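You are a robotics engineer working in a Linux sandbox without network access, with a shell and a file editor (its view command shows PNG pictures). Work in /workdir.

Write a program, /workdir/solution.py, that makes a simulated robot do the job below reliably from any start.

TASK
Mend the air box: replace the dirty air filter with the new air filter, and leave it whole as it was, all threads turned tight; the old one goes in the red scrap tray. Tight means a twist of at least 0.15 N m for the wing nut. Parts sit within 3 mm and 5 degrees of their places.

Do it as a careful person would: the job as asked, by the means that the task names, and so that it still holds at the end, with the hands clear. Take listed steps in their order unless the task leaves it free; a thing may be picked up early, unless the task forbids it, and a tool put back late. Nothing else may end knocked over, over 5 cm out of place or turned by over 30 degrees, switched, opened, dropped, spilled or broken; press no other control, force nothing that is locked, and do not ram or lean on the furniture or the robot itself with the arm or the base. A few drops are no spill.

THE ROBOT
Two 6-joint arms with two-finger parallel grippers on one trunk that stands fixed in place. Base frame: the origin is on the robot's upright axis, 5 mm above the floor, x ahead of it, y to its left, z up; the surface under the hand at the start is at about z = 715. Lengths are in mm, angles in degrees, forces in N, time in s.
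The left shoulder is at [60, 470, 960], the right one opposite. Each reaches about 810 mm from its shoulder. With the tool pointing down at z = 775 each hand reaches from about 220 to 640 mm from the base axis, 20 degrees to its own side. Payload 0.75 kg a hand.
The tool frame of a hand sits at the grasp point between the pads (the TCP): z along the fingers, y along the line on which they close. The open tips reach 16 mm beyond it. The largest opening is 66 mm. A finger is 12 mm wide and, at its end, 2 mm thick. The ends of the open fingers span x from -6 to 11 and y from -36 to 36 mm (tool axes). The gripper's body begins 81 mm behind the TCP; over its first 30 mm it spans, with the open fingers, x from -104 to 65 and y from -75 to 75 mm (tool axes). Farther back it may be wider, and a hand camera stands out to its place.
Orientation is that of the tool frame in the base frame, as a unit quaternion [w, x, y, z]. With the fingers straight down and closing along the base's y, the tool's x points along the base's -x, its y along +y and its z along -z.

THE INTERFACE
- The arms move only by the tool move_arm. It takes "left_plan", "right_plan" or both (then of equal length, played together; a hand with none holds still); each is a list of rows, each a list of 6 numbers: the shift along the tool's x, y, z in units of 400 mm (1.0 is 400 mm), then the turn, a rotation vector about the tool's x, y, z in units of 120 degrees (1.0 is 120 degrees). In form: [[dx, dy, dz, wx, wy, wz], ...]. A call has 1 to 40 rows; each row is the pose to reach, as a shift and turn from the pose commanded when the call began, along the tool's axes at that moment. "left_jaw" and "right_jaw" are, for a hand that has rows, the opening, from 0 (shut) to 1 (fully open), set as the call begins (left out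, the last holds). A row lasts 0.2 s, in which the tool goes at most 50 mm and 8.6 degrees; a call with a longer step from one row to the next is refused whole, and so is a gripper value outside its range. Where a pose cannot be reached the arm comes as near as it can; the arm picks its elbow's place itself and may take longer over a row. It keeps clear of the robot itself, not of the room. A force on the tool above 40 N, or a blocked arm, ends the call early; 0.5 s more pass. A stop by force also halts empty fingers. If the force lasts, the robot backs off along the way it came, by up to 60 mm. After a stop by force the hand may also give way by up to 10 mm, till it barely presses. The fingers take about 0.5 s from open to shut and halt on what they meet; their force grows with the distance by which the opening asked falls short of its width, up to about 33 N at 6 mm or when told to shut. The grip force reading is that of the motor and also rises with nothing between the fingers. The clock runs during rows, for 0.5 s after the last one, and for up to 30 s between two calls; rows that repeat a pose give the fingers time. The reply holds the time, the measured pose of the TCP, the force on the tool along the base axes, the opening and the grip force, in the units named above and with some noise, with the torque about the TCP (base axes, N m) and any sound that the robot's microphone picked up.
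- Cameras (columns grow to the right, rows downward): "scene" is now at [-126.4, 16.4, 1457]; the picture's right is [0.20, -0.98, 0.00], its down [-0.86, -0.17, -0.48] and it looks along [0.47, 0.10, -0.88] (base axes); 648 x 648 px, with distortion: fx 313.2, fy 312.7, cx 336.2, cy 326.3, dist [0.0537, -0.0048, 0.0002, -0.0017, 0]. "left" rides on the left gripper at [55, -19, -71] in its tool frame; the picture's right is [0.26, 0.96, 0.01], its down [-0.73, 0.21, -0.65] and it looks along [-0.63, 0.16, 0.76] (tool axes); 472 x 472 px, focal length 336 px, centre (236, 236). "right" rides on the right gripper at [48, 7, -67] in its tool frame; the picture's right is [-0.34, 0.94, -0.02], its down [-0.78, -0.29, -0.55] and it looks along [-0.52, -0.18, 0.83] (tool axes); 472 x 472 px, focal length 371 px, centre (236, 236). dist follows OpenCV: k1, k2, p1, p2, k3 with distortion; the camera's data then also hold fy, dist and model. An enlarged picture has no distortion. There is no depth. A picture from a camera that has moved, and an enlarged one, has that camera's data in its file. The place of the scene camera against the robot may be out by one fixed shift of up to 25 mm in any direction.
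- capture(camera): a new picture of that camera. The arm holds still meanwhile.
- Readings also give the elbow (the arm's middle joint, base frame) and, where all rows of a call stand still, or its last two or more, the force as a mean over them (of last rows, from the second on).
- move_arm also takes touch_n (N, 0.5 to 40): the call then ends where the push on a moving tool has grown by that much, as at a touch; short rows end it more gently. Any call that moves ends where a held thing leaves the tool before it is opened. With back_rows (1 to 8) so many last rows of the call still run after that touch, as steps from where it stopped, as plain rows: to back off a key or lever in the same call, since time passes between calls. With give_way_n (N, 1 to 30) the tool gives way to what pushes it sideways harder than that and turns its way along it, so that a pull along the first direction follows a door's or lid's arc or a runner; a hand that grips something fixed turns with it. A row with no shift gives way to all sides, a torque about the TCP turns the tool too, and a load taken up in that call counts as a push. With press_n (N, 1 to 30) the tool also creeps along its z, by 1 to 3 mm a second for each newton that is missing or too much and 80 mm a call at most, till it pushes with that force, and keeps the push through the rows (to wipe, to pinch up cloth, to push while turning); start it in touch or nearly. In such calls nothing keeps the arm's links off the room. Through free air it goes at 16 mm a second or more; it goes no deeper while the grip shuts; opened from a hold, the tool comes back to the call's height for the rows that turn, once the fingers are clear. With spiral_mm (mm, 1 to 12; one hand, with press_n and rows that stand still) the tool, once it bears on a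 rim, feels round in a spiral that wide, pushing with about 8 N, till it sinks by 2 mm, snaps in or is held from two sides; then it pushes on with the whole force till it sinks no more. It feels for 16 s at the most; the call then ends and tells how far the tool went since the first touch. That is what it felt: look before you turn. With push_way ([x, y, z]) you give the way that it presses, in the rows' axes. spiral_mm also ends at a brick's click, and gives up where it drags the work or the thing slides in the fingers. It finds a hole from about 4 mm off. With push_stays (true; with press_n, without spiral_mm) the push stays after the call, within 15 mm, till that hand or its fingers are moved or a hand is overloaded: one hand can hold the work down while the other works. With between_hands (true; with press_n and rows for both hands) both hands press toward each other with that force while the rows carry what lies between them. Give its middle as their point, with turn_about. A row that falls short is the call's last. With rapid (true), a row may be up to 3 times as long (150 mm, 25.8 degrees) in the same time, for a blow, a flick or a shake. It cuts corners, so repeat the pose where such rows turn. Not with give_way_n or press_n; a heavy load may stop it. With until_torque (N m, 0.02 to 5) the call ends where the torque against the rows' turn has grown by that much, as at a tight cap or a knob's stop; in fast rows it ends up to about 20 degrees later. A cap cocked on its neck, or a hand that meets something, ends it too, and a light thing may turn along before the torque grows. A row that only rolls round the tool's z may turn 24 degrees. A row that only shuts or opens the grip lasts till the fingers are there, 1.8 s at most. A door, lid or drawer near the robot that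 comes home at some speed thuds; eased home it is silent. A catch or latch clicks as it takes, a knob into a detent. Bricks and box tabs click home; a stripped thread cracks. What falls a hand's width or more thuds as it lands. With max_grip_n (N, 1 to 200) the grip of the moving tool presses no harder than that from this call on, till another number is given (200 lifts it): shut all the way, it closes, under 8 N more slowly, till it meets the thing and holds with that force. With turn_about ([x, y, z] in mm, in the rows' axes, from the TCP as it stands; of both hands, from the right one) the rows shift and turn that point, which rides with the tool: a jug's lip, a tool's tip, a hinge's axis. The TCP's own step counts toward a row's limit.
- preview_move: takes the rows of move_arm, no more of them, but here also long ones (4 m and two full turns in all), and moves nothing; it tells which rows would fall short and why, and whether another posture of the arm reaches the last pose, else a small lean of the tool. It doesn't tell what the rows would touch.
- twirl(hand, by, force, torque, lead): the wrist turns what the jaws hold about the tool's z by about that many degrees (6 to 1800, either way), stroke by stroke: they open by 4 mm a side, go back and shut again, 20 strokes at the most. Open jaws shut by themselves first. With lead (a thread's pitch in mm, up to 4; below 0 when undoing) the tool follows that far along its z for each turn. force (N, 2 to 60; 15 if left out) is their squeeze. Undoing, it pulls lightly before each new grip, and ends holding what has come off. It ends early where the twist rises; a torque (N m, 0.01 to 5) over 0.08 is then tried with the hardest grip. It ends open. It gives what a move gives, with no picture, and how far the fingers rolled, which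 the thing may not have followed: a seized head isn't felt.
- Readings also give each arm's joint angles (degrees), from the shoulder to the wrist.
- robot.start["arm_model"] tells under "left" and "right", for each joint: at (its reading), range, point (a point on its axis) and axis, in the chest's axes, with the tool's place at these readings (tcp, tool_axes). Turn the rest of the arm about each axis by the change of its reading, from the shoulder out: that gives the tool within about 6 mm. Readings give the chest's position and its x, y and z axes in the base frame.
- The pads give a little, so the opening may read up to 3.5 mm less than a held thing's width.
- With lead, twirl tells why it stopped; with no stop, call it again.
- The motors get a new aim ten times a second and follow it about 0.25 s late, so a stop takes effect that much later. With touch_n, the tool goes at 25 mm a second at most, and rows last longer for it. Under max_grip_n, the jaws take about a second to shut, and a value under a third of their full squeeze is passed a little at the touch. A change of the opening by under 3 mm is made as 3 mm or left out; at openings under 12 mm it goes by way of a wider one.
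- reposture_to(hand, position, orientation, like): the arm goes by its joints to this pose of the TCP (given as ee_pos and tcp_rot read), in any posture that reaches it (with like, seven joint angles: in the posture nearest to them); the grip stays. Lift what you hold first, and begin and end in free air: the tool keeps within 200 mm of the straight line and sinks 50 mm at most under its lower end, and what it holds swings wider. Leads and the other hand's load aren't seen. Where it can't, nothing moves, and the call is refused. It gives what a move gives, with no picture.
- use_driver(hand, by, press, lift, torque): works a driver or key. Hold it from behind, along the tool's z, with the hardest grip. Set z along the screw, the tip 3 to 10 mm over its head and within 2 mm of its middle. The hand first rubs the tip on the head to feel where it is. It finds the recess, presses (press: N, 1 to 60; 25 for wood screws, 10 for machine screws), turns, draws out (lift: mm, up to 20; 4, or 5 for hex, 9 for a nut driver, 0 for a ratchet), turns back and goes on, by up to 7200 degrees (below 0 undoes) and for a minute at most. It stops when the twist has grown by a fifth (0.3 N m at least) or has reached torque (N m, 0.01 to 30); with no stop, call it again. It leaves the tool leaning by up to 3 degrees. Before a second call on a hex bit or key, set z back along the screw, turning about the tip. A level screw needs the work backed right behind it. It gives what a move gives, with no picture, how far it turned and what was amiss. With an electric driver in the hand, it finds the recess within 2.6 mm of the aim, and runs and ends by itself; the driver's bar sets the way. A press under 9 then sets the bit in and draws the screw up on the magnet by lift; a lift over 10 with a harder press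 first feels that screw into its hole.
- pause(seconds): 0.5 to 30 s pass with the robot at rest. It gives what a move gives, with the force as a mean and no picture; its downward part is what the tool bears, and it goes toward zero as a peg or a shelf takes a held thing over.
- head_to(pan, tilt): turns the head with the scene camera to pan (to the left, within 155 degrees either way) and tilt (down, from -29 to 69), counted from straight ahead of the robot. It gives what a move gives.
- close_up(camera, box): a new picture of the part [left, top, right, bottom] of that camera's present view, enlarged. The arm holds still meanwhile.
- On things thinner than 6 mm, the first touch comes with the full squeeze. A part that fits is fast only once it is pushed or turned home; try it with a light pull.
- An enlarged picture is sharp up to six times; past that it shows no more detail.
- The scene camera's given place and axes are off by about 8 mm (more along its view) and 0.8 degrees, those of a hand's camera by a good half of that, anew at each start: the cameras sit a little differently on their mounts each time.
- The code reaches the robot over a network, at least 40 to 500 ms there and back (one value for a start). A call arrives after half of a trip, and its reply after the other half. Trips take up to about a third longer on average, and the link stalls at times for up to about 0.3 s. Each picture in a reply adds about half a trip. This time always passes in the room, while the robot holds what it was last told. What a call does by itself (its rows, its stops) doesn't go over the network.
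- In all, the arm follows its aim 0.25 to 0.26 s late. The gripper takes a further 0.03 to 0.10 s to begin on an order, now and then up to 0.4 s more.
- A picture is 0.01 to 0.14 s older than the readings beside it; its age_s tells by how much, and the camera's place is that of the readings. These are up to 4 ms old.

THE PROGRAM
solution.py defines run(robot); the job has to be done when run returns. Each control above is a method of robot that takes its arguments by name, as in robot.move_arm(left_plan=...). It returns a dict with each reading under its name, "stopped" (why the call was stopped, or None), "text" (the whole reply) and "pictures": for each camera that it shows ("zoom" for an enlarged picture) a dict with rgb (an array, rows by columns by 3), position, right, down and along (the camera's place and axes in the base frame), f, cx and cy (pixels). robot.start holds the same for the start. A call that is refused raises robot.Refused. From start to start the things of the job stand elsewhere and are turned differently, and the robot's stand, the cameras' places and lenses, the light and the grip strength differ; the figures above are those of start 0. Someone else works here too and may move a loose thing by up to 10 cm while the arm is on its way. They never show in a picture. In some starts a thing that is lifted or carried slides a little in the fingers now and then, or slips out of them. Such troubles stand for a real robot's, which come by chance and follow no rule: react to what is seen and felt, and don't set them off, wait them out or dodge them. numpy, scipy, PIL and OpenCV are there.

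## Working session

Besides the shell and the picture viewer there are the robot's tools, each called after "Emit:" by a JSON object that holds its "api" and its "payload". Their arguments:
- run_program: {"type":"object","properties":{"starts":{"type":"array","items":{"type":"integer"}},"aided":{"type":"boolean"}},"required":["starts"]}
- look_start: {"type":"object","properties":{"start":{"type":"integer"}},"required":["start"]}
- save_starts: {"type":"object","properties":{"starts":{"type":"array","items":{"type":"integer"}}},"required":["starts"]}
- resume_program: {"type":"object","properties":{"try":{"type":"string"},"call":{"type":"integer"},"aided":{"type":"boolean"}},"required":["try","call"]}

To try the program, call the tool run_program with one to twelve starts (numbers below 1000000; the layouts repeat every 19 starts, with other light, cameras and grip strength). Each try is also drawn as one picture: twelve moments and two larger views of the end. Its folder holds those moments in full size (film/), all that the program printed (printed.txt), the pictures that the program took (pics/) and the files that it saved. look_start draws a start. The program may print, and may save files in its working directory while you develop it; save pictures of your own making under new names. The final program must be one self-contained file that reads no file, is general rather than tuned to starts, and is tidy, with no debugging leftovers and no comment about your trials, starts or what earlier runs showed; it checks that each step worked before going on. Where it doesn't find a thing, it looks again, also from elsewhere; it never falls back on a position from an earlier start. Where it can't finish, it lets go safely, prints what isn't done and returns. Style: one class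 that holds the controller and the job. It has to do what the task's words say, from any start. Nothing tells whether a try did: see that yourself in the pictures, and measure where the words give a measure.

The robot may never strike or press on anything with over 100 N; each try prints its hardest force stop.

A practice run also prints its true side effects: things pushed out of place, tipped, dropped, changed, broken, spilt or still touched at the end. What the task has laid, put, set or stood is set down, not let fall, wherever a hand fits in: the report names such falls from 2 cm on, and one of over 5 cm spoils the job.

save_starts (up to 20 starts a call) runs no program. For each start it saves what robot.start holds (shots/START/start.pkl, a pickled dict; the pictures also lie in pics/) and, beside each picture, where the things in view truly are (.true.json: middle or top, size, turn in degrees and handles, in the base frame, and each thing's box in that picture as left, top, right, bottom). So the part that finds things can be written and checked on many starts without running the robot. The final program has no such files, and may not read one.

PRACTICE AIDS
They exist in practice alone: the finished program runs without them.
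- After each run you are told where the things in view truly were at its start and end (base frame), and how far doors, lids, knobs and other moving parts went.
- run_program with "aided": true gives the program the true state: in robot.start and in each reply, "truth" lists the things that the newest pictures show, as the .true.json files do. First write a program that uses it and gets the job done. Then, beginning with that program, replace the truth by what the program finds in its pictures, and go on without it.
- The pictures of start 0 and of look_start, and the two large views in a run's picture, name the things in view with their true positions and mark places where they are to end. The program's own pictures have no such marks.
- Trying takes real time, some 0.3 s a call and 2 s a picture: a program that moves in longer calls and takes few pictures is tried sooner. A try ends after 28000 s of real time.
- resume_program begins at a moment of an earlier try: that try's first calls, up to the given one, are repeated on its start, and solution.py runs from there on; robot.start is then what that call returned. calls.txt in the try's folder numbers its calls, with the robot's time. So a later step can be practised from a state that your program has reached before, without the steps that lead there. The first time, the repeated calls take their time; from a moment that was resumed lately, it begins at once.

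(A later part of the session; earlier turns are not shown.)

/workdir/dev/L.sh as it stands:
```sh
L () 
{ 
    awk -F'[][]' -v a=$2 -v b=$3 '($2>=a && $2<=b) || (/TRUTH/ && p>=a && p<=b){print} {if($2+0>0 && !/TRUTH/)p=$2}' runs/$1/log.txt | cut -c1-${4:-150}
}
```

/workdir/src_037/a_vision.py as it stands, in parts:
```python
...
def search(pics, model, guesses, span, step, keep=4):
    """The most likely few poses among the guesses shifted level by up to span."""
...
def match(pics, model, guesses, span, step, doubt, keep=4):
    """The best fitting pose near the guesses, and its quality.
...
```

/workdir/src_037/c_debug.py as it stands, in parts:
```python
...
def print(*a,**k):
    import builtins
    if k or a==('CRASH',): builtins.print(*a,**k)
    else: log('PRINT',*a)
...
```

Emit:
{"api": "run_program", "payload": {"starts": [112,113,114,115,116,117,118,119,120,121,122,123]}}

```text
start 112: the program ran to its end; ended at 1342 s after 946 calls; force stops 0; side effects: none; picture: runs/038_start112/film.png
truly, at the start (base frame, mm): black air box middle [415.0, 191.0, 756.0], turned -93.0 degrees; new air filter middle [462.0, -64.0, 738.0], turned -128.0 degrees; grey air box cover middle [415.0, 191.0, 783.0], turned -93.0 degrees; wing nut middle [419.0, 255.0, 799.0], turned -93.0 degrees; wing nut middle [412.0, 127.0, 799.0], turned -93.0 degrees; scrap top [316.0, 448.0, 714.0], turned -77.0 degrees; red scrap tray middle [316.0, 448.0, 728.0], turned -77.0 degrees; air box leaflet middle [530.0, 609.0, 843.0], turned -78.0 degrees; T-handle scraper middle [770.0, 467.0, 904.0], turned -179.0 degrees; cream-handled pick middle [775.0, 441.0, 903.0], turned -2.0 degrees; cylinder head middle [779.0, 602.0, 950.0], turned -86.0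 degrees; narrow oily rag middle [802.0, 245.0, 891.0], its own corners [[730.0, 218.0, 878.0], [814.0, 169.0, 886.0], [870.0, 267.0, 911.0], [784.0, 316.0, 906.0]], 76% lying open; valve spring middle [583.0, 30.0, 729.0], turned -32.0 degrees
truly, at the end (base frame, mm): black air box middle [413.0, 193.0, 756.0], turned -93.0 degrees; grey air box cover middle [413.0, 193.0, 783.0], turned -93.0 degrees; wing nut middle [417.0, 256.0, 799.0], turned 138.0 degrees; wing nut middle [409.0, 129.0, 799.0], turned 119.0 degrees; dirty air filter middle [316.0, 444.0, 742.0], turned -78.0 degrees; scrap top [316.0, 448.0, 714.0], turned -77.0 degrees; red scrap tray middle [316.0, 448.0, 728.0], turned -77.0 degrees; air box leaflet middle [530.0, 609.0, 843.0], turned -78.0 degrees; yellow cloth middle [465.0, -365.0, 727.0], its own corners [[396.0, -318.0, 711.0], [453.0, -398.0, 711.0], [572.0, -425.0, 711.0], [568.0, -312.0, 720.0]], 24% lying open
The new filter is in, the box is shut and tight, and the dirty filter is in the scrap tray.

start 113: the program ran to its end; ended at 1702 s after 1028 calls; force stops 0; side effects: none; picture: runs/038_start113/film.png
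truly, at the start (base frame, mm): black air box middle [526.0, 115.0, 767.0], turned -42.0 degrees; new air filter middle [401.0, -171.0, 749.0], turned 116.0 degrees; grey air box cover middle [526.0, 115.0, 794.0], turned -42.0 degrees; wing nut middle [478.0, 158.0, 810.0], turned -42.0 degrees; wing nut middle [574.0, 73.0, 810.0], turned -42.0 degrees; scrap top [367.0, 386.0, 725.0], turned -99.0 degrees; air box leaflet middle [579.0, 515.0, 855.0], turned -87.0 degrees; red scrap tray middle [367.0, 386.0, 739.0], turned -99.0 degrees; T-handle scraper middle [824.0, 294.0, 916.0], turned -180.0 degrees; valve spring middle [544.0, -77.0, 740.0], turned -33.0 degrees; cylinder head middle [834.0, 429.0, 961.0], turned -87.0 degrees; cream-handled pick middle [828.0, 268.0, 915.0], turned -2.0 degrees; narrow oily rag middle [782.0, 107.0, 903.0], its own corners [[706.0, 95.0, 889.0], [778.0, 30.0, 897.0], [852.0, 115.0, 923.0], [777.0, 180.0, 917.0]], 76% lying open
truly, at the end (base frame, mm): black air box middle [525.0, 117.0, 767.0], turned -46.0 degrees; grey air box cover middle [526.0, 117.0, 794.0], turned -46.0 degrees; wing nut middle [480.0, 163.0, 810.0], turned 126.0 degrees; wing nut middle [569.0, 71.0, 810.0], turned 98.0 degrees; dirty air filter middle [371.0, 385.0, 753.0], turned 81.0 degrees; scrap top [367.0, 386.0, 725.0], turned -99.0 degrees; red scrap tray middle [367.0, 386.0, 739.0], turned -99.0 degrees; yellow cloth middle [331.0, -425.0, 739.0], its own corners [[272.0, -365.0, 722.0], [312.0, -455.0, 722.0], [424.0, -505.0, 722.0], [442.0, -393.0, 731.0]], 24% lying open; air box leaflet middle [579.0, 515.0, 855.0], turned -87.0 degrees
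The new filter is in, the box is shut and tight, and the dirty filter is in the scrap tray.

start 114: the program ran to its end; ended at 1476 s after 1042 calls; force stops 0; side effects: none; picture: runs/038_start114/film.png
truly, at the start (base frame, mm): black air box middle [345.0, -10.0, 758.0], turned -141.0 degrees; new air filter middle [418.0, -227.0, 741.0], turned -90.0 degrees; grey air box cover middle [345.0, -10.0, 786.0], turned -141.0 degrees; wing nut middle [395.0, 31.0, 801.0], turned -141.0 degrees; wing nut middle [295.0, -50.0, 801.0], turned -141.0 degrees; scrap top [348.0, 317.0, 717.0], turned -90.0 degrees; red scrap tray middle [348.0, 317.0, 730.0], turned -90.0 degrees; air box leaflet middle [562.0, 450.0, 846.0], turned -88.0 degrees; T-handle scraper middle [823.0, 211.0, 907.0], turned -171.0 degrees; valve spring middle [544.0, -195.0, 732.0], turned -125.0 degrees; cream-handled pick middle [831.0, 186.0, 906.0], turned 6.0 degrees; cylinder head middle [812.0, 346.0, 952.0], turned -78.0 degrees; narrow oily rag middle [769.0, -11.0, 894.0], its own corners [[693.0, -22.0, 880.0], [764.0, -88.0, 888.0], [839.0, -4.0, 914.0], [766.0, 62.0, 908.0]], 76% lying open; small rag middle [750.0, -111.0, 890.0], its own corners [[689.0, -80.0, 883.0], [710.0, -154.0, 870.0], [810.0, -141.0, 902.0], [792.0, -62.0, 894.0]], 79% lying open
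truly, at the end (base frame, mm): black air box middle [343.0, -5.0, 758.0], turned -138.0 degrees; grey air box cover middle [343.0, -4.0, 786.0], turned -138.0 degrees; wing nut middle [391.0, 38.0, 801.0], turned 28.0 degrees; wing nut middle [296.0, -48.0, 801.0], turned 51.0 degrees; dirty air filter middle [353.0, 318.0, 745.0], turned -90.0 degrees; scrap top [348.0, 317.0, 717.0], turned -90.0 degrees; yellow cloth middle [309.0, -535.0, 730.0], its own corners [[251.0, -475.0, 714.0], [290.0, -565.0, 714.0], [400.0, -616.0, 714.0], [420.0, -505.0, 722.0]], 24% lying open; red scrap tray middle [348.0, 317.0, 730.0], turned -90.0 degrees; air box leaflet middle [562.0, 450.0, 846.0], turned -88.0 degrees
The new filter is in, the box is shut and tight, and the dirty filter is in the scrap tray.

start 115: the program ran to its end; ended at 1264 s after 777 calls; force stops 0; side effects: none; picture: runs/038_start115/film.png
truly, at the start (base frame, mm): black air box middle [361.0, 21.0, 768.0], turned -152.0 degrees; new air filter middle [344.0, -201.0, 751.0], turned 112.0 degrees; grey air box cover middle [361.0, 21.0, 796.0], turned -152.0 degrees; wing nut middle [417.0, 51.0, 811.0], turned -152.0 degrees; wing nut middle [305.0, -10.0, 811.0], turned -152.0 degrees; scrap top [340.0, 258.0, 727.0], turned -91.0 degrees; red scrap tray middle [340.0, 258.0, 740.0], turned -91.0 degrees; valve spring middle [579.0, -82.0, 742.0], turned -36.0 degrees; small rag middle [722.0, -88.0, 901.0], its own corners [[662.0, -55.0, 893.0], [680.0, -130.0, 880.0], [781.0, -121.0, 912.0], [765.0, -41.0, 904.0]], 79% lying open; yellow cloth middle [264.0, -494.0, 740.0], its own corners [[208.0, -431.0, 724.0], [243.0, -522.0, 724.0], [352.0, -579.0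, 724.0], [376.0, -468.0, 733.0]], 24% lying open; air box leaflet middle [574.0, 433.0, 856.0], turned -92.0 degrees
truly, at the end (base frame, mm): black air box middle [361.0, 21.0, 768.0], turned -151.0 degrees; new air filter middle [344.0, -201.0, 751.0], turned 112.0 degrees; grey air box cover middle [361.0, 517.0, 756.0], turned -104.0 degrees; wing nut middle [300.0, 383.0, 731.0], turned 1.0 degrees; wing nut middle [412.0, -102.0, 731.0], turned 31.0 degrees; dirty air filter middle [361.0, 21.0, 765.0], turned -151.0 degrees; scrap top [340.0, 258.0, 727.0], turned -91.0 degrees; yellow cloth middle [264.0, -494.0, 740.0], its own corners [[208.0, -431.0, 724.0], [243.0, -522.0, 724.0], [352.0, -579.0, 724.0], [376.0, -468.0, 733.0]], 24% lying open; red scrap tray middle [340.0, 258.0, 740.0], turned -91.0 degrees; air box leaflet middle [574.0, 433.0, 856.0], turned -92.0 degrees; blue tray middle [488.0, -540.0, 737.0], turned -92.0 degrees
Starting over, as the cover is not where it was.
Starting over, as the cover is not where it was.
Starting over, as the cover is not where it was.
Starting over, as the cover slipped out of the fingers.
Starting over, as the cover is not where it was.
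Starting over, as the cover is not where it was.
Starting over, as the cover is not where it was.
Starting over, as the cover is not where it was.
Starting over, as the cover is not where it was.
Starting over, as the cover is not where it was.
Stopped, as it failed too often. Not done: take off the cover; put the dirty filter in the scrap tray; fit the new filter; fit the cover; tighten the first wing nut; tighten the second wing nut; leave the box where it stood.

start 116: the program ran to its end; ended at 1428 s after 938 calls; force stops 0; side effects: none; picture: runs/038_start116/film.png
truly, at the start (base frame, mm): black air box middle [277.0, -25.0, 770.0], turned -94.0 degrees; new air filter middle [411.0, -217.0, 753.0], turned 124.0 degrees; grey air box cover middle [277.0, -25.0, 798.0], turned -94.0 degrees; wing nut middle [282.0, 38.0, 813.0], turned -94.0 degrees; wing nut middle [272.0, -89.0, 813.0], turned -94.0 degrees; scrap top [306.0, 224.0, 729.0], turned -91.0 degrees; red scrap tray middle [306.0, 224.0, 742.0], turned -91.0 degrees; valve spring middle [526.0, -80.0, 744.0], turned -87.0 degrees; T-handle scraper middle [734.0, 245.0, 919.0], turned 162.0 degrees; cream-handled pick middle [730.0, 219.0, 918.0], turned -20.0 degrees; narrow oily rag middle [721.0, 12.0, 906.0], its own corners [[645.0, 1.0, 892.0], [716.0, -65.0, 900.0], [791.0, 20.0, 926.0], [717.0, 86.0, 920.0]], 76% lying open; small rag middle [702.0, -87.0, 903.0], its own corners [[641.0, -57.0, 895.0], [663.0, -131.0, 882.0], [763.0, -117.0, 914.0], [744.0, -38.0, 906.0]], 79% lying open; air box leaflet middle [520.0, 443.0, 858.0], turned -88.0 degrees
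truly, at the end (base frame, mm): black air box middle [274.0, -27.0, 770.0], turned -96.0 degrees; grey air box cover middle [274.0, -27.0, 798.0], turned -96.0 degrees; wing nut middle [281.0, 36.0, 813.0], turned -86.0 degrees; wing nut middle [267.0, -91.0, 813.0], turned 30.0 degrees; dirty air filter middle [307.0, 218.0, 757.0], turned -91.0 degrees; scrap top [306.0, 224.0, 729.0], turned -91.0 degrees; yellow cloth middle [262.0, -513.0, 742.0], its own corners [[204.0, -453.0, 726.0], [243.0, -543.0, 726.0], [354.0, -594.0, 726.0], [374.0, -483.0, 735.0]], 24% lying open; air box leaflet middle [520.0, 443.0, 858.0], turned -88.0 degrees; red scrap tray middle [306.0, 224.0, 742.0], turned -91.0 degrees; blue tray middle [488.0, -549.0, 739.0], turned -90.0 degrees
The new filter is in, the box is shut and tight, and the dirty filter is in the scrap tray.

start 117: the program ran to its end; ended at 1663 s after 1070 calls; force stops 0; side effects: none; picture: runs/038_start117/film.png
truly, at the start (base frame, mm): black air box middle [385.0, 147.0, 769.0], turned -157.0 degrees; new air filter middle [422.0, -179.0, 751.0], turned -84.0 degrees; grey air box cover middle [385.0, 147.0, 796.0], turned -157.0 degrees; wing nut middle [444.0, 172.0, 812.0], turned -157.0 degrees; wing nut middle [326.0, 123.0, 812.0], turned -157.0 degrees; scrap top [309.0, 381.0, 727.0], turned -64.0 degrees; red scrap tray middle [309.0, 381.0, 741.0], turned -64.0 degrees; air box leaflet middle [506.0, 527.0, 857.0], turned -86.0 degrees; valve spring middle [499.0, -22.0, 742.0], turned -113.0 degrees; T-handle scraper middle [738.0, 369.0, 918.0], turned 167.0 degrees; cream-handled pick middle [736.0, 343.0, 917.0], turned -15.0 degrees; cylinder head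 middle [778.0, 499.0, 963.0], turned -100.0 degrees; narrow oily rag middle [738.0, 140.0, 905.0], its own corners [[663.0, 125.0, 891.0], [738.0, 63.0, 899.0], [807.0, 152.0, 925.0], [730.0, 213.0, 919.0]], 76% lying open; small rag middle [726.0, 40.0, 901.0], its own corners [[663.0, 66.0, 894.0], [689.0, -6.0, 880.0], [788.0, 14.0, 913.0], [764.0, 91.0, 905.0]], 79% lying open
truly, at the end (base frame, mm): black air box middle [383.0, 149.0, 769.0], turned -158.0 degrees; grey air box cover middle [383.0, 149.0, 796.0], turned -158.0 degrees; wing nut middle [443.0, 173.0, 812.0], turned -47.0 degrees; wing nut middle [324.0, 125.0, 812.0], turned 129.0 degrees; dirty air filter middle [314.0, 379.0, 755.0], turned 117.0 degrees; scrap top [309.0, 381.0, 727.0], turned -64.0 degrees; red scrap tray middle [309.0, 381.0, 741.0], turned -64.0 degrees; air box leaflet middle [506.0, 527.0, 857.0], turned -86.0 degrees; yellow cloth middle [315.0, -414.0, 741.0], its own corners [[253.0, -357.0, 724.0], [298.0, -444.0, 724.0], [411.0, -488.0, 724.0], [424.0, -376.0, 733.0]], 24% lying open; T-handle scraper middle [738.0, 369.0, 918.0], turned 167.0 degrees
Starting over, as the new filter lies otherwise than planned for.
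The new filter is in, the box is shut and tight, and the dirty filter is in the scrap tray.

start 118: the program ran to its end; ended at 1438 s after 1082 calls; force stops 0; side effects: none; picture: runs/038_start118/film.png
truly, at the start (base frame, mm): black air box middle [404.0, 36.0, 761.0], turned -160.0 degrees; new air filter middle [416.0, -225.0, 744.0], turned 11.0 degrees; grey air box cover middle [404.0, 36.0, 789.0], turned -160.0 degrees; wing nut middle [464.0, 57.0, 804.0], turned -160.0 degrees; wing nut middle [344.0, 14.0, 804.0], turned -160.0 degrees; scrap top [347.0, 324.0, 720.0], turned -66.0 degrees; valve spring middle [589.0, -47.0, 735.0], turned -94.0 degrees; red scrap tray middle [347.0, 324.0, 733.0], turned -66.0 degrees; small rag middle [768.0, -44.0, 894.0], its own corners [[706.0, -16.0, 886.0], [729.0, -89.0, 873.0], [829.0, -73.0, 905.0], [808.0, 5.0, 897.0]], 79% lying open; yellow cloth middle [338.0, -481.0, 733.0], its own corners [[279.0, -421.0, 717.0], [320.0, -510.0, 717.0], [431.0, -559.0, 717.0], [449.0, -448.0, 726.0]], 24% lying open; narrow oily rag middle [784.0, 55.0, 897.0], its own corners [[708.0, 43.0, 883.0], [781.0, -22.0, 891.0], [854.0, 64.0, 917.0], [779.0, 129.0, 911.0]], 76% lying open
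truly, at the end (base frame, mm): black air box middle [390.0, 53.0, 761.0], turned -161.0 degrees; grey air box cover middle [390.0, 54.0, 789.0], turned -161.0 degrees; wing nut middle [451.0, 74.0, 804.0], turned 16.0 degrees; wing nut middle [330.0, 33.0, 804.0], turned 111.0 degrees; dirty air filter middle [351.0, 330.0, 748.0], turned 115.0 degrees; scrap top [347.0, 324.0, 720.0], turned -66.0 degrees; yellow cloth middle [338.0, -481.0, 733.0], its own corners [[279.0, -421.0, 717.0], [320.0, -510.0, 717.0], [431.0, -559.0, 717.0], [449.0, -448.0, 726.0]], 24% lying open; red scrap tray middle [347.0, 324.0, 733.0], turned -66.0 degrees; air box leaflet middle [572.0, 497.0, 849.0], turned -87.0 degrees
Starting over, as the cover slipped out of the fingers.
The new filter is in, the box is shut and tight, and the dirty filter is in the scrap tray.

start 119: the program ran to its end; ended at 1636 s after 1094 calls; force stops 0; side effects: none; picture: runs/038_start119/film.png
truly, at the start (base frame, mm): black air box middle [456.0, -77.0, 769.0], turned -100.0 degrees; new air filter middle [579.0, -272.0, 752.0], turned 57.0 degrees; grey air box cover middle [456.0, -77.0, 797.0], turned -100.0 degrees; wing nut middle [466.0, -14.0, 812.0], turned -100.0 degrees; wing nut middle [445.0, -140.0, 812.0], turned -100.0 degrees; scrap top [315.0, 257.0, 728.0], turned -38.0 degrees; red scrap tray middle [315.0, 257.0, 741.0], turned -38.0 degrees; air box leaflet middle [545.0, 396.0, 857.0], turned -78.0 degrees; valve spring middle [698.0, -201.0, 743.0], turned -115.0 degrees; T-handle scraper middle [803.0, 207.0, 918.0], turned -166.0 degrees
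truly, at the end (base frame, mm): black air box middle [456.0, -82.0, 769.0], turned -103.0 degrees; new air filter middle [457.0, -81.0, 766.0], turned 78.0 degrees; grey air box cover middle [457.0, -81.0, 797.0], turned -103.0 degrees; wing nut middle [470.0, -19.0, 812.0], turned -176.0 degrees; wing nut middle [442.0, -144.0, 812.0], turned 5.0 degrees; dirty air filter middle [320.0, 258.0, 756.0], turned -37.0 degrees; scrap top [315.0, 257.0, 728.0], turned -38.0 degrees; air box leaflet middle [545.0, 396.0, 857.0], turned -78.0 degrees; red scrap tray middle [315.0, 257.0, 741.0], turned -38.0 degrees; yellow cloth middle [474.0, -578.0, 741.0], its own corners [[404.0, -531.0, 725.0], [461.0, -611.0, 725.0], [580.0, -639.0, 725.0], [576.0, -526.0, 734.0]], 24% lying open
Starting over, as the air box has moved.
The new filter is in, the box is shut and tight, and the dirty filter is in the scrap tray.

start 120: the program ran to its end; ended at 1488 s after 942 calls; force stops 0; side effects: none; picture: runs/038_start120/film.png
truly, at the start (base frame, mm): black air box middle [286.0, -2.0, 768.0], turned -97.0 degrees; new air filter middle [489.0, -265.0, 751.0], turned -78.0 degrees; grey air box cover middle [286.0, -2.0, 796.0], turned -97.0 degrees; wing nut middle [294.0, 61.0, 811.0], turned -97.0 degrees; wing nut middle [278.0, -66.0, 811.0], turned -97.0 degrees; scrap top [307.0, 310.0, 727.0], turned -92.0 degrees; red scrap tray middle [307.0, 310.0, 740.0], turned -92.0 degrees; valve spring middle [580.0, -85.0, 742.0], turned -47.0 degrees; T-handle scraper middle [767.0, 265.0, 917.0], turned 178.0 degrees; air box leaflet middle [544.0, 434.0, 856.0], turned -90.0 degrees; small rag middle [719.0, -71.0, 900.0], its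 own corners [[658.0, -40.0, 893.0], [679.0, -114.0, 880.0], [779.0, -102.0, 912.0], [761.0, -22.0, 904.0]], 79% lying open
truly, at the end (base frame, mm): black air box middle [285.0, -3.0, 768.0], turned -97.0 degrees; grey air box cover middle [286.0, -4.0, 796.0], turned -97.0 degrees; wing nut middle [293.0, 60.0, 811.0], turned 132.0 degrees; wing nut middle [278.0, -67.0, 812.0], turned -164.0 degrees; dirty air filter middle [309.0, 310.0, 755.0], turned -93.0 degrees; scrap top [307.0, 310.0, 727.0], turned -92.0 degrees; yellow cloth middle [274.0, -491.0, 740.0], its own corners [[216.0, -430.0, 724.0], [254.0, -520.0, 724.0], [364.0, -573.0, 724.0], [386.0, -462.0, 732.0]], 24% lying open; red scrap tray middle [307.0, 310.0, 740.0], turned -92.0 degrees; air box leaflet middle [544.0, 434.0, 856.0], turned -90.0 degrees; blue tray middle [499.0, -530.0, 737.0], turned -91.0 degrees
The new filter is in, the box is shut and tight, and the dirty filter is in the scrap tray.

start 121: the program ran to its end; ended at 1518 s after 1067 calls; force stops 0; side effects: none; picture: runs/038_start121/film.png
truly, at the start (base frame, mm): black air box middle [461.0, 10.0, 761.0], turned -176.0 degrees; new air filter middle [437.0, -312.0, 743.0], turned -14.0 degrees; grey air box cover middle [461.0, 10.0, 788.0], turned -176.0 degrees; wing nut middle [525.0, 15.0, 804.0], turned -176.0 degrees; wing nut middle [398.0, 6.0, 804.0], turned -176.0 degrees; scrap top [671.0, 255.0, 719.0], turned -103.0 degrees; valve spring middle [578.0, -306.0, 734.0], turned -143.0 degrees; small rag middle [697.0, -335.0, 893.0], its own corners [[668.0, -273.0, 886.0], [639.0, -344.0, 872.0], [725.0, -396.0, 905.0], [760.0, -323.0, 896.0]], 79% lying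 open
truly, at the end (base frame, mm): black air box middle [463.0, 7.0, 761.0], turned -179.0 degrees; new air filter middle [463.0, 6.0, 757.0], turned -179.0 degrees; grey air box cover middle [464.0, 7.0, 788.0], turned -179.0 degrees; wing nut middle [527.0, 8.0, 804.0], turned 5.0 degrees; wing nut middle [399.0, 5.0, 804.0], turned -153.0 degrees; dirty air filter middle [686.0, 263.0, 747.0], turned -179.0 degrees; scrap top [671.0, 255.0, 719.0], turned -103.0 degrees; blue tray middle [241.0, -560.0, 729.0], turned -129.0 degrees; small rag middle [697.0, -335.0, 893.0], its own corners [[668.0, -273.0, 886.0], [639.0, -344.0, 872.0], [725.0, -396.0, 905.0], [760.0, -323.0, 896.0]], 79% lying open
The new filter is in, the box is shut and tight, and the dirty filter is in the scrap tray.

start 122: the program ran to its end; ended at 1347 s after 950 calls; force stops 0; side effects: none; picture: runs/038_start122/film.png
truly, at the start (base frame, mm): black air box middle [294.0, 41.0, 761.0], turned -90.0 degrees; new air filter middle [468.0, -157.0, 743.0], turned 173.0 degrees; grey air box cover middle [294.0, 41.0, 788.0], turned -90.0 degrees; wing nut middle [294.0, 105.0, 804.0], turned -90.0 degrees; wing nut middle [294.0, -23.0, 804.0], turned -90.0 degrees; scrap top [288.0, 320.0, 719.0], turned -80.0 degrees; valve spring middle [594.0, -179.0, 734.0], turned -98.0 degrees; red scrap tray middle [288.0, 320.0, 733.0], turned -80.0 degrees; small rag middle [726.0, -47.0, 893.0], its own corners [[662.0, -24.0, 885.0], [693.0, -95.0, 872.0], [790.0, -69.0, 905.0], [761.0, 7.0, 896.0]], 79% lying open; air box leaflet middle [482.0, 445.0, 848.0], turned -81.0 degrees; T-handle scraper middle [739.0, 263.0, 909.0], turned 179.0 degrees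; cream-handled pick middle [743.0, 237.0, 908.0], turned -4.0 degrees; narrow oily rag middle [732.0, 54.0, 896.0], its own corners [[658.0, 34.0, 882.0], [737.0, -23.0, 891.0], [801.0, 71.0, 916.0], [719.0, 127.0, 911.0]], 76% lying open; cylinder head middle [753.0, 398.0, 955.0], turned -88.0 degrees
truly, at the end (base frame, mm): black air box middle [291.0, 39.0, 761.0], turned -90.0 degrees; grey air box cover middle [291.0, 38.0, 788.0], turned -90.0 degrees; wing nut middle [292.0, 103.0, 804.0], turned 138.0 degrees; wing nut middle [291.0, -25.0, 804.0], turned -6.0 degrees; dirty air filter middle [290.0, 318.0, 747.0], turned -81.0 degrees; scrap top [288.0, 320.0, 719.0], turned -80.0 degrees; air box leaflet middle [482.0, 445.0, 848.0], turned -81.0 degrees; red scrap tray middle [288.0, 320.0, 733.0], turned -80.0 degrees; yellow cloth middle [345.0, -525.0, 732.0], its own corners [[279.0, -473.0, 716.0], [330.0, -557.0, 716.0], [446.0, -594.0, 716.0], [451.0, -481.0, 725.0]], 24% lying open
The new filter is in, the box is shut and tight, and the dirty filter is in the scrap tray.

start 123: the program ran to its end; ended at 1606 s after 985 calls; force stops 0; side effects: none; picture: runs/038_start123/film.png
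truly, at the start (base frame, mm): black air box middle [382.0, 104.0, 760.0], turned -101.0 degrees; new air filter middle [574.0, -206.0, 742.0], turned -7.0 degrees; grey air box cover middle [382.0, 104.0, 787.0], turned -101.0 degrees; wing nut middle [394.0, 167.0, 803.0], turned -101.0 degrees; wing nut middle [370.0, 41.0, 803.0], turned -101.0 degrees; scrap top [382.0, 321.0, 718.0], turned -103.0 degrees; red scrap tray middle [382.0, 321.0, 732.0], turned -103.0 degrees; air box leaflet middle [608.0, 507.0, 848.0], turned -89.0 degrees; valve spring middle [618.0, -79.0, 733.0], turned -117.0 degrees; T-handle scraper middle [830.0, 253.0, 909.0], turned 177.0 degrees; cylinder head middle [847.0, 387.0, 954.0], turned -90.0 degrees; cream-handled pick middle [832.0, 227.0, 908.0], turned -5.0 degrees; small rag middle [797.0, -49.0, 892.0], its own corners [[735.0, -19.0, 885.0], [757.0, -93.0, 871.0], [857.0, -80.0, 904.0], [838.0, -1.0, 896.0]], 79% lying open
truly, at the end (base frame, mm): black air box middle [377.0, 107.0, 760.0], turned -101.0 degrees; grey air box cover middle [376.0, 108.0, 787.0], turned -101.0 degrees; wing nut middle [389.0, 170.0, 803.0], turned 113.0 degrees; wing nut middle [364.0, 45.0, 803.0], turned 107.0 degrees; dirty air filter middle [385.0, 322.0, 746.0], turned -102.0 degrees; scrap top [382.0, 321.0, 718.0], turned -103.0 degrees; red scrap tray middle [382.0, 321.0, 732.0], turned -103.0 degrees; yellow cloth middle [357.0, -476.0, 732.0], its own corners [[299.0, -416.0, 715.0], [339.0, -506.0, 715.0], [449.0, -557.0, 715.0], [469.0, -446.0, 724.0]], 24% lying open; air box leaflet middle [608.0, 507.0, 848.0], turned -89.0 degrees
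Starting over, as the first wing nut lies otherwise than planned for.
The new filter is in, the box is shut and tight, and the dirty filter is in the scrap tray.
```

View /workdir/runs/038_start115/film.png

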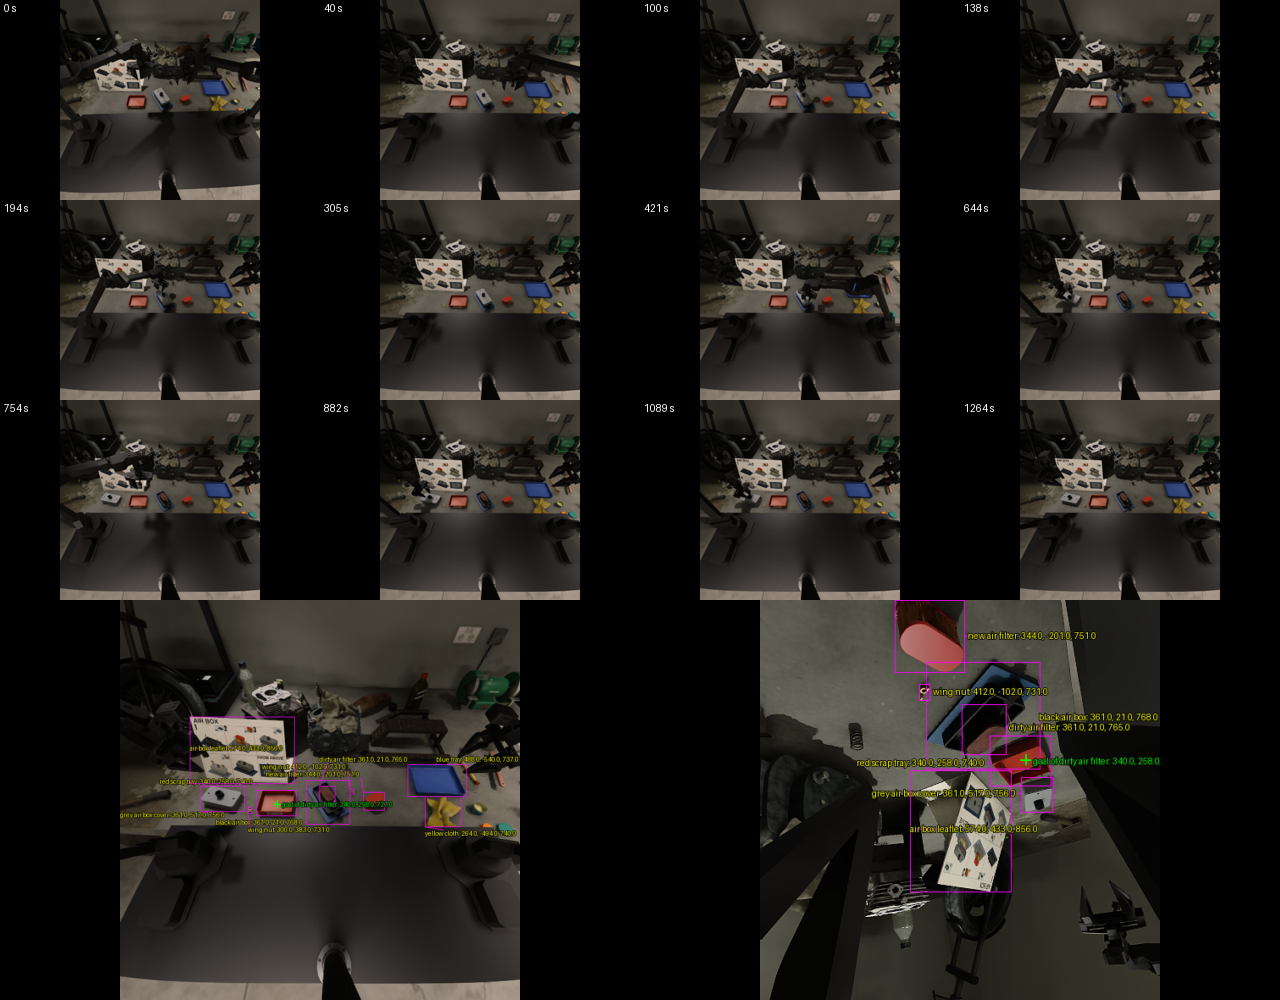

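```bash
cd /workdir && ls runs/038_start115 runs/038_start115/pics | head -20; grep -nE "capture|reposture" runs/038_start115/calls.txt | awk -F: '$1>300 && $1<470' | cut -c1-70 | paste - - ; cat dev/mont.py; . dev/L.sh; L 036_start58 345 400 170 | grep -v "settle poor"
```

```text
runs/038_start115:
calls.txt
film
film.png
pics
printed.txt
solution.py

runs/038_start115/pics:
000_left.json
000_left.png
000_right.json
000_right.png
000_scene.json
000_scene.png
003_left.json
003_left.png
007_right.json
007_right.png
009_zoom.json
304:304 480.1 s capture	310:310 489.3 s capture
317:317 502.6 s capture	329:329 523.1 s capture
332:332 533.0 s reposture_to	334:334 536.0 s capture
337:337 542.5 s capture	339:339 545.5 s capture
352:352 572.4 s capture	364:364 594.1 s capture
369:369 606.3 s reposture_to	371:371 608.1 s capture
383:383 625.4 s capture	385:385 628.5 s capture
400:400 652.8 s capture	412:412 671.7 s capture
417:417 684.1 s reposture_to	419:419 686.1 s capture
431:431 702.8 s capture	433:433 706.0 s capture
446:446 727.0 s capture	458:458 745.3 s capture
463:463 757.4 s reposture_to	465:465 759.3 s capture
import sys,cv2,numpy as np
def mont(files,out,cols=3,size=None,labels=True):
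    ims=[cv2.imread(f) if isinstance(f,str) else f for f in files]
    if size is None: size=max(i.shape[1] for i in ims)
    r=[]
    for f,i in zip(files,ims):
        s=size/max(i.shape[:2]); j=cv2.resize(i,None,fx=s,fy=s,interpolation=cv2.INTER_AREA if s<1 else cv2.INTER_CUBIC)
        c=np.zeros((size,size,3),np.uint8); c[:j.shape[0],:j.shape[1]]=j[:size,:size]
        if labels and isinstance(f,str): cv2.putText(c,'/'.join(f.split('/')[-3:])[-40:],(3,14),0,0.45,(0,255,255),1)
        r.append(c)
    while len(r)%cols: r.append(np.zeros_like(r[0]))
    cv2.imwrite(out,np.vstack([np.hstack(r[i:i+cols]) for i in range(0,len(r),cols)]))
if __name__=='__main__':
    mont(sys.argv[4:],sys.argv[1],int(sys.argv[2]),int(sys.argv[3]))
[348]   #57 sight_hold_cover l q 0.69 [4.8 -0.2 59.7 -180 179.8] chg [-0.3 -0.2 0.2 0.1 -0.3 0] 
[348]   #58 sight_hold_cover l q 0.66 [4.6 -0.4 59.8 -180 179.5] chg [-0.1 -0.2 0.1 0.3 -0.1 0] 
[348]   sight_hold True [5 -0.1 -0.3] tilt [0.1 -0.2]
[356]   lower -2.6 xy [1.1 -0.2] [-10.6, -3.3, 18.0]
[360]   #59 sight_cover l q 0.51 [361 531.2 716.9 77 0.6] chg [-0.5 1.6 1.4 0.4 0.3 1.8] 
[360]   #60 sight_cover l q 0.51 [361 531.2 716.9 77 0.5] chg [-0.5 1.6 1.5 0.4 0.3 1.8] 
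[360] !! transfer InterruptedError('the cover is not where it was') 
      TRUTH [('black air box', [361.0, 21.0, 762.0], -151.0, 0), ('new air filter', [344.0, -201.0, 745.0], 112.0, 0), ('grey air box cover', [362.0, 527.0, 750.0], -104.
[360] PRINT Starting over, as the cover is not where it was.
[363] find cover left t 602.5
[368]   #61 registered_ s q 0.83 [354.6 11.9 717.2 29.3 0.9] chg [-4.2 -12.1 -1 0.8 0.3 0.1] 
[369]   #62 registered_ s q 0.90 [355.2 12.5 716.4 29.6 1] chg [0.5 0.7 -0.8 0 0.2 0.3] 
[370]   #63 registered_ l q 0.93 [381.2 37.9 706.1 30.8 2.8] chg [27.3 25.5 -12.1 0.9 -2.7 1.2] 
[371]   #64 registered_ l q 0.90 [353.3 16 721.3 28.3 1] chg [0.3 -0.3 -0.1 1.5 0.3 -0.1] 
[372]   #65 registered_ r q 0.76 [370.6 26.4 716.5 28.9 2] chg [16.6 14 -1.6 1.3 1.5 -0.7] 
[373]   #66 registered_ r q 0.62 [357 23.4 708.6 29.4 2.6] chg [0.3 -0.3 -0.2 0.3 -0.1 -0.4] 
[376]   #67 examine_cover slr q 0.67 [357.1 522.7 715.1 76.5 1.7] chg [-4.5 -6.9 -0.4 0.3 -1.7 1.3] 
[376]   find astray [254.9 442.1 -43 46.8 1.7] true [246.2 442.1 -39.4 47 0]
[376] transfer cover table left t 610.4
[376]   route cover left lean 0 [360 530 718.1 75 0] table
[377] close_in cover 66 left t 624.3
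[379]   #68 sight_cover l q 0.96 [362.4 535.4 718.4 75.5 3.1] chg [5.3 12.7 3.3 2.8 1.5 -0.9] 
[381]   #69 sight_cover l q 0.86 [362.3 527.8 716.9 75.3 0.1] chg [0.4 -0.5 -0.1 -0.1 0 -0.2] 
[395] set_down cover table left t 655.5
[398]   #70 sight_hold_cover l q 0.70 [4.6 -0.1 59.8 179.7 179.8] chg [0.7 -0.1 0.1 0.1 0.1 -0.3] 
[398]   sight_hold True [4.6 0.1 -0.2] tilt [0.1 0.1]
```

```bash
cd /workdir && python3 dev/mont.py /tmp/m.png 3 440 runs/038_start115/pics/{329,364,339}_left.png runs/036_start58/{059,069,070}_*.jpg; cat dev/vt.py | head -40; python3 - <<'E'
import glob,re,collections,numpy as np
Q=collections.defaultdict(list)
for d in sorted(glob.glob('/workdir/runs/03[23467]_*')):
    ctx=None;k=0
    for l in open(d+'/log.txt'):
        m=re.match(r'\[\d+\] (\w+)',l)
        if m: ctx=m.group(1);k=0
        m=re.search(r'#\d+ (sight\w*) \w+ q (\S+)',l)
        if m and ctx in('set_down','close_in','insert'):
            t=m.group(1).replace('firstnut','nut').replace('secondnu','nut')
            Q[ctx,t,min(k,1) if ctx=='close_in' else 0].append(float(m.group(2))); k+=1
for k in sorted(Q): print(k,len(Q[k]),np.sort(Q[k])[:7],'med',np.median(Q[k]))
E
```

```text
import sys,pickle,json,glob,time; sys.path[:0]=['/workdir/dev','/workdir/src']
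from a_vision import *
from mont import mont
np.set_printoptions(precision=2,suppress=True,linewidth=200)
def draw(pic,model,T,k=1,gamma=0.6,im=None,col=(0,255,0)):
    if im is None: im=cv2.resize((255*(pic.rgb[...,::-1]/255.)**gamma).astype(np.uint8),None,fx=k,fy=k,interpolation=cv2.INTER_CUBIC)
    P,uv,n,c=traced(pic,model,T)
    for u in (uv+.5)*k-.5:
        if abs(u).max()<5000: cv2.circle(im,tuple(np.round(u*16).astype(int)),14,col,-1,cv2.LINE_AA,4)
    return im
def load(f):
    d=pickle.load(open(f,'rb')); p=picture(d['pic']); p.rgb=d['pic']['rgb']; p.st=d['state']; return p
def truth(st,name):
    return [shift(*t['centre'][:2],t['foot_top_z'][0])@turn(z=t['yaw']) for t in (st['truth'] if isinstance(st,dict) else st) if t['name']==name]
def v6(T): return np.r_[T[:3,3],turn_of(T)]
def crop(im,u,h):
    return cv2.getRectSubPix(im,(2*h,2*h),(float(round(u[0])),float(round(u[1]))))
def fmask(p,h='left'):
    w=p.st[h+'_opening']/2
    for sg in (1,-1):
        P=[[x,sg*(w+y),z] for z,xs,ys in ((17,(-1,11),(-.5,3)),(-40,(-20,24),(-.5,30))) for x in xs for y in ys]+[[-30,sg*(w+y),-62] for y in (-.5,60)]
        cv2.fillConvexPoly(p.clear,cv2.convexHull(project(p,apply(p.st['tool'],P)).astype(np.int32)),0)
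def shot(s):
    st=pickle.load(open(f'/workdir/shots/{s}/start.pkl','rb')); d=dict(st['pictures']['scene']); j=json.load(open(f'/workdir/shots/{s}/pics/000_scene.json'))
    K=np.array([[d['f'],0,d['cx']],[0,j.get('fy',d['f']),d['cy']],[0,0,1]]); K2=K.copy(); K2[1,1]=d['f']
    d['rgb']=cv2.undistort(d['rgb'],K,np.array(j.get('dist',[0.]*5)),None,K2); p=picture(d,'scene'); p.rgb=d['rgb']; p.st=st
    t=json.load(open(f'/workdir/shots/{s}/pics/000_scene.true.json')); p.tr=t if isinstance(t,list) else t.get('things',t)
    return p
def recs(run):
    R=pickle.load(open(f'/workdir/runs/{run}/rec.pk','rb'))
    for r in R: r['run']=run
    return R
def recpic(r):
    cs=[int(l.split()[0]) for l in open(f"/workdir/runs/{r['run']}/calls.txt") if 'capture' in l or 'close_up' in l]
    fs=sorted([x for x in glob.glob(f"/workdir/runs/{r['run']}/pics/*.png") if '/000_' not in x],key=lambda x:int(x.split('/')[-1].split('_')[0]))
    f=fs[r['idx']] if 'idx' in r else fs[cs.index(r['call'])]
    rgb=cv2.imread(f)[...,::-1].copy()
    p=picture(dict(rgb=rgb,right=[1,0,0],down=[0,1,0],along=[0,0,1],position=[0,0,0],f=r['f'],cx=0,cy=0),'x'); p.rgb=rgb
    p.pose=r['cam']; p.centre=r['c']; p.clear=np.float32(np.unpackbits(r['clear'])[:p.clear.size].reshape(p.clear.shape)); return p
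_FS={}
('close_in', 'sight_airbox', 0) 61 [0.79 0.8  0.8  0.81 0.81 0.81 0.82] med 0.92
('close_in', 'sight_airbox', 1) 122 [0.72 0.78 0.79 0.82 0.82 0.82 0.82] med 0.915
('close_in', 'sight_cover', 0) 129 [0.14 0.25 0.27 0.85 0.88 0.88 0.89] med 0.96
('close_in', 'sight_cover', 1) 129 [0.82 0.82 0.82 0.83 0.84 0.86 0.86] med 0.93
('close_in', 'sight_dirtyfil', 0) 82 [0.47 0.74 0.74 0.78 0.78 0.78 0.79] med 0.875
('close_in', 'sight_dirtyfil', 1) 83 [0.   0.76 0.76 0.76 0.82 0.83 0.83] med 0.91
('close_in', 'sight_newfilte', 0) 85 [0.   0.56 0.79 0.81 0.83 0.83 0.83] med 0.92
('close_in', 'sight_newfilte', 1) 88 [0.   0.   0.04 0.11 0.28 0.43 0.73] med 0.92
('close_in', 'sight_nut', 0) 133 [0.75 0.79 0.79 0.8  0.8  0.8  0.81] med 0.88
('close_in', 'sight_nut', 1) 132 [0.   0.3  0.77 0.77 0.8  0.81 0.81] med 0.91
('insert', 'sight_hold_cover', 0) 132 [0.33 0.49 0.49 0.58 0.71 0.72 0.72] med 0.82
('insert', 'sight_hold_newfilte', 0) 138 [0.43 0.5  0.59 0.67 0.67 0.71 0.72] med 0.82
('insert', 'sight_hold_nut', 0) 257 [0.43 0.47 0.53 0.57 0.57 0.57 0.59] med 0.88
('set_down', 'sight_cover', 0) 62 [0.51 0.51 0.57 0.72 0.82 0.83 0.83] med 0.92
('set_down', 'sight_dirtyfil', 0) 18 [0.79 0.82 0.84 0.87 0.87 0.89 0.89] med 0.9
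('set_down', 'sight_hold_cover', 0) 73 [0.24 0.31 0.35 0.44 0.47 0.52 0.55] med 0.82
('set_down', 'sight_hold_dirtyfil', 0) 82 [0.39 0.48 0.52 0.69 0.69 0.69 0.71] med 0.82
('set_down', 'sight_hold_newfilte', 0) 21 [0.35 0.36 0.39 0.4  0.43 0.71 0.78] med 0.84
('set_down', 'sight_hold_nut', 0) 132 [0.21 0.37 0.41 0.49 0.5  0.51 0.51] med 0.93
('set_down', 'sight_newfilte', 0) 18 [0.63 0.78 0.82 0.83 0.86 0.88 0.89] med 0.92
('set_down', 'sight_nut', 0) 122 [0.86 0.86 0.87 0.88 0.88 0.88 0.88] med 0.94[ WARN:0@0.036] global loadsave.cpp:275 findDecoder imread_('runs/038_start115/pics/329_left.png'): can't open/read file: check file path/integrity
[ WARN:0@0.037] global loadsave.cpp:275 findDecoder imread_('runs/038_start115/pics/364_left.png'): can't open/read file: check file path/integrity
[ WARN:0@0.037] global loadsave.cpp:275 findDecoder imread_('runs/038_start115/pics/339_left.png'): can't open/read file: check file path/integrity
Traceback (most recent call last):
  File "/workdir/dev/mont.py", line 14, in <module>
    mont(sys.argv[4:],sys.argv[1],int(sys.argv[2]),int(sys.argv[3]))
    ~~~~^^^^^^^^^^^^^^^^^^^^^^^^^^^^^^^^^^^^^^^^^^^^^^^^^^^^^^^^^^^^
  File "/workdir/dev/mont.py", line 7, in mont
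    s=size/max(i.shape[:2]); j=cv2.resize(i,None,fx=s,fy=s,interpolation=cv2.INTER_AREA if s<1 else cv2.INTER_CUBIC)
               ^^^^^^^
AttributeError: 'NoneType' object has no attribute 'shape'
```

View /tmp/m.png

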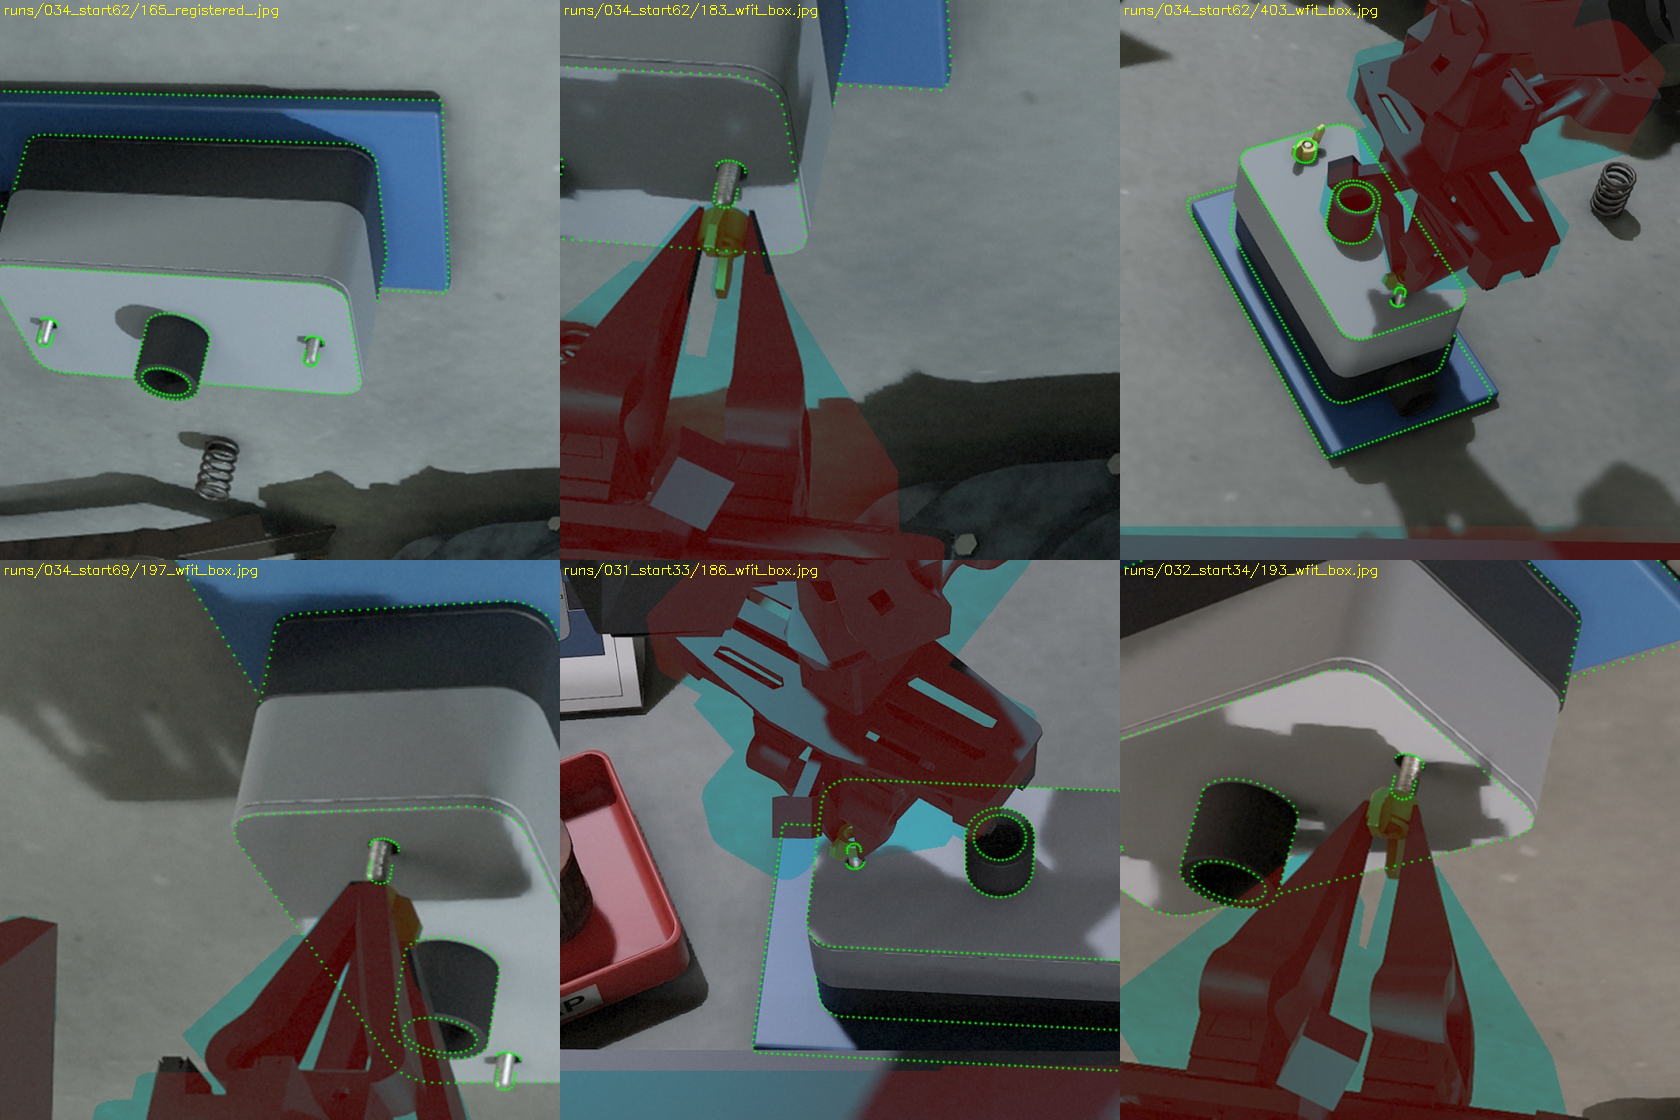

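```bash
cd /workdir && rm /tmp/m.png; ls runs/038_start115/pics/*_left.png | awk -F/ '{print $4}' | awk -F_ '$1>300 && $1<480' | tr '\n' ' '; n=$(grep -nE "capture|close_up" runs/038_start115/calls.txt | awk '{print $1}' | grep -n ":329$" | cut -d: -f1); F=($(ls runs/038_start115/pics/*.png | grep -v /000_ | sort -t/ -k4 -n)); echo; echo $n ${F[$((n-1))]}; python3 dev/mont.py /tmp/m2.png 3 400 ${F[$((n-1))]} runs/036_start58/{059,069}_*.jpg
```

```text
381_left.png 383_left.png 397_left.png 410_left.png 417_left.png 430_left.png 432_left.png 448_left.png 460_left.png 468_left.png 
60 runs/038_start115/pics/373_right.png
```

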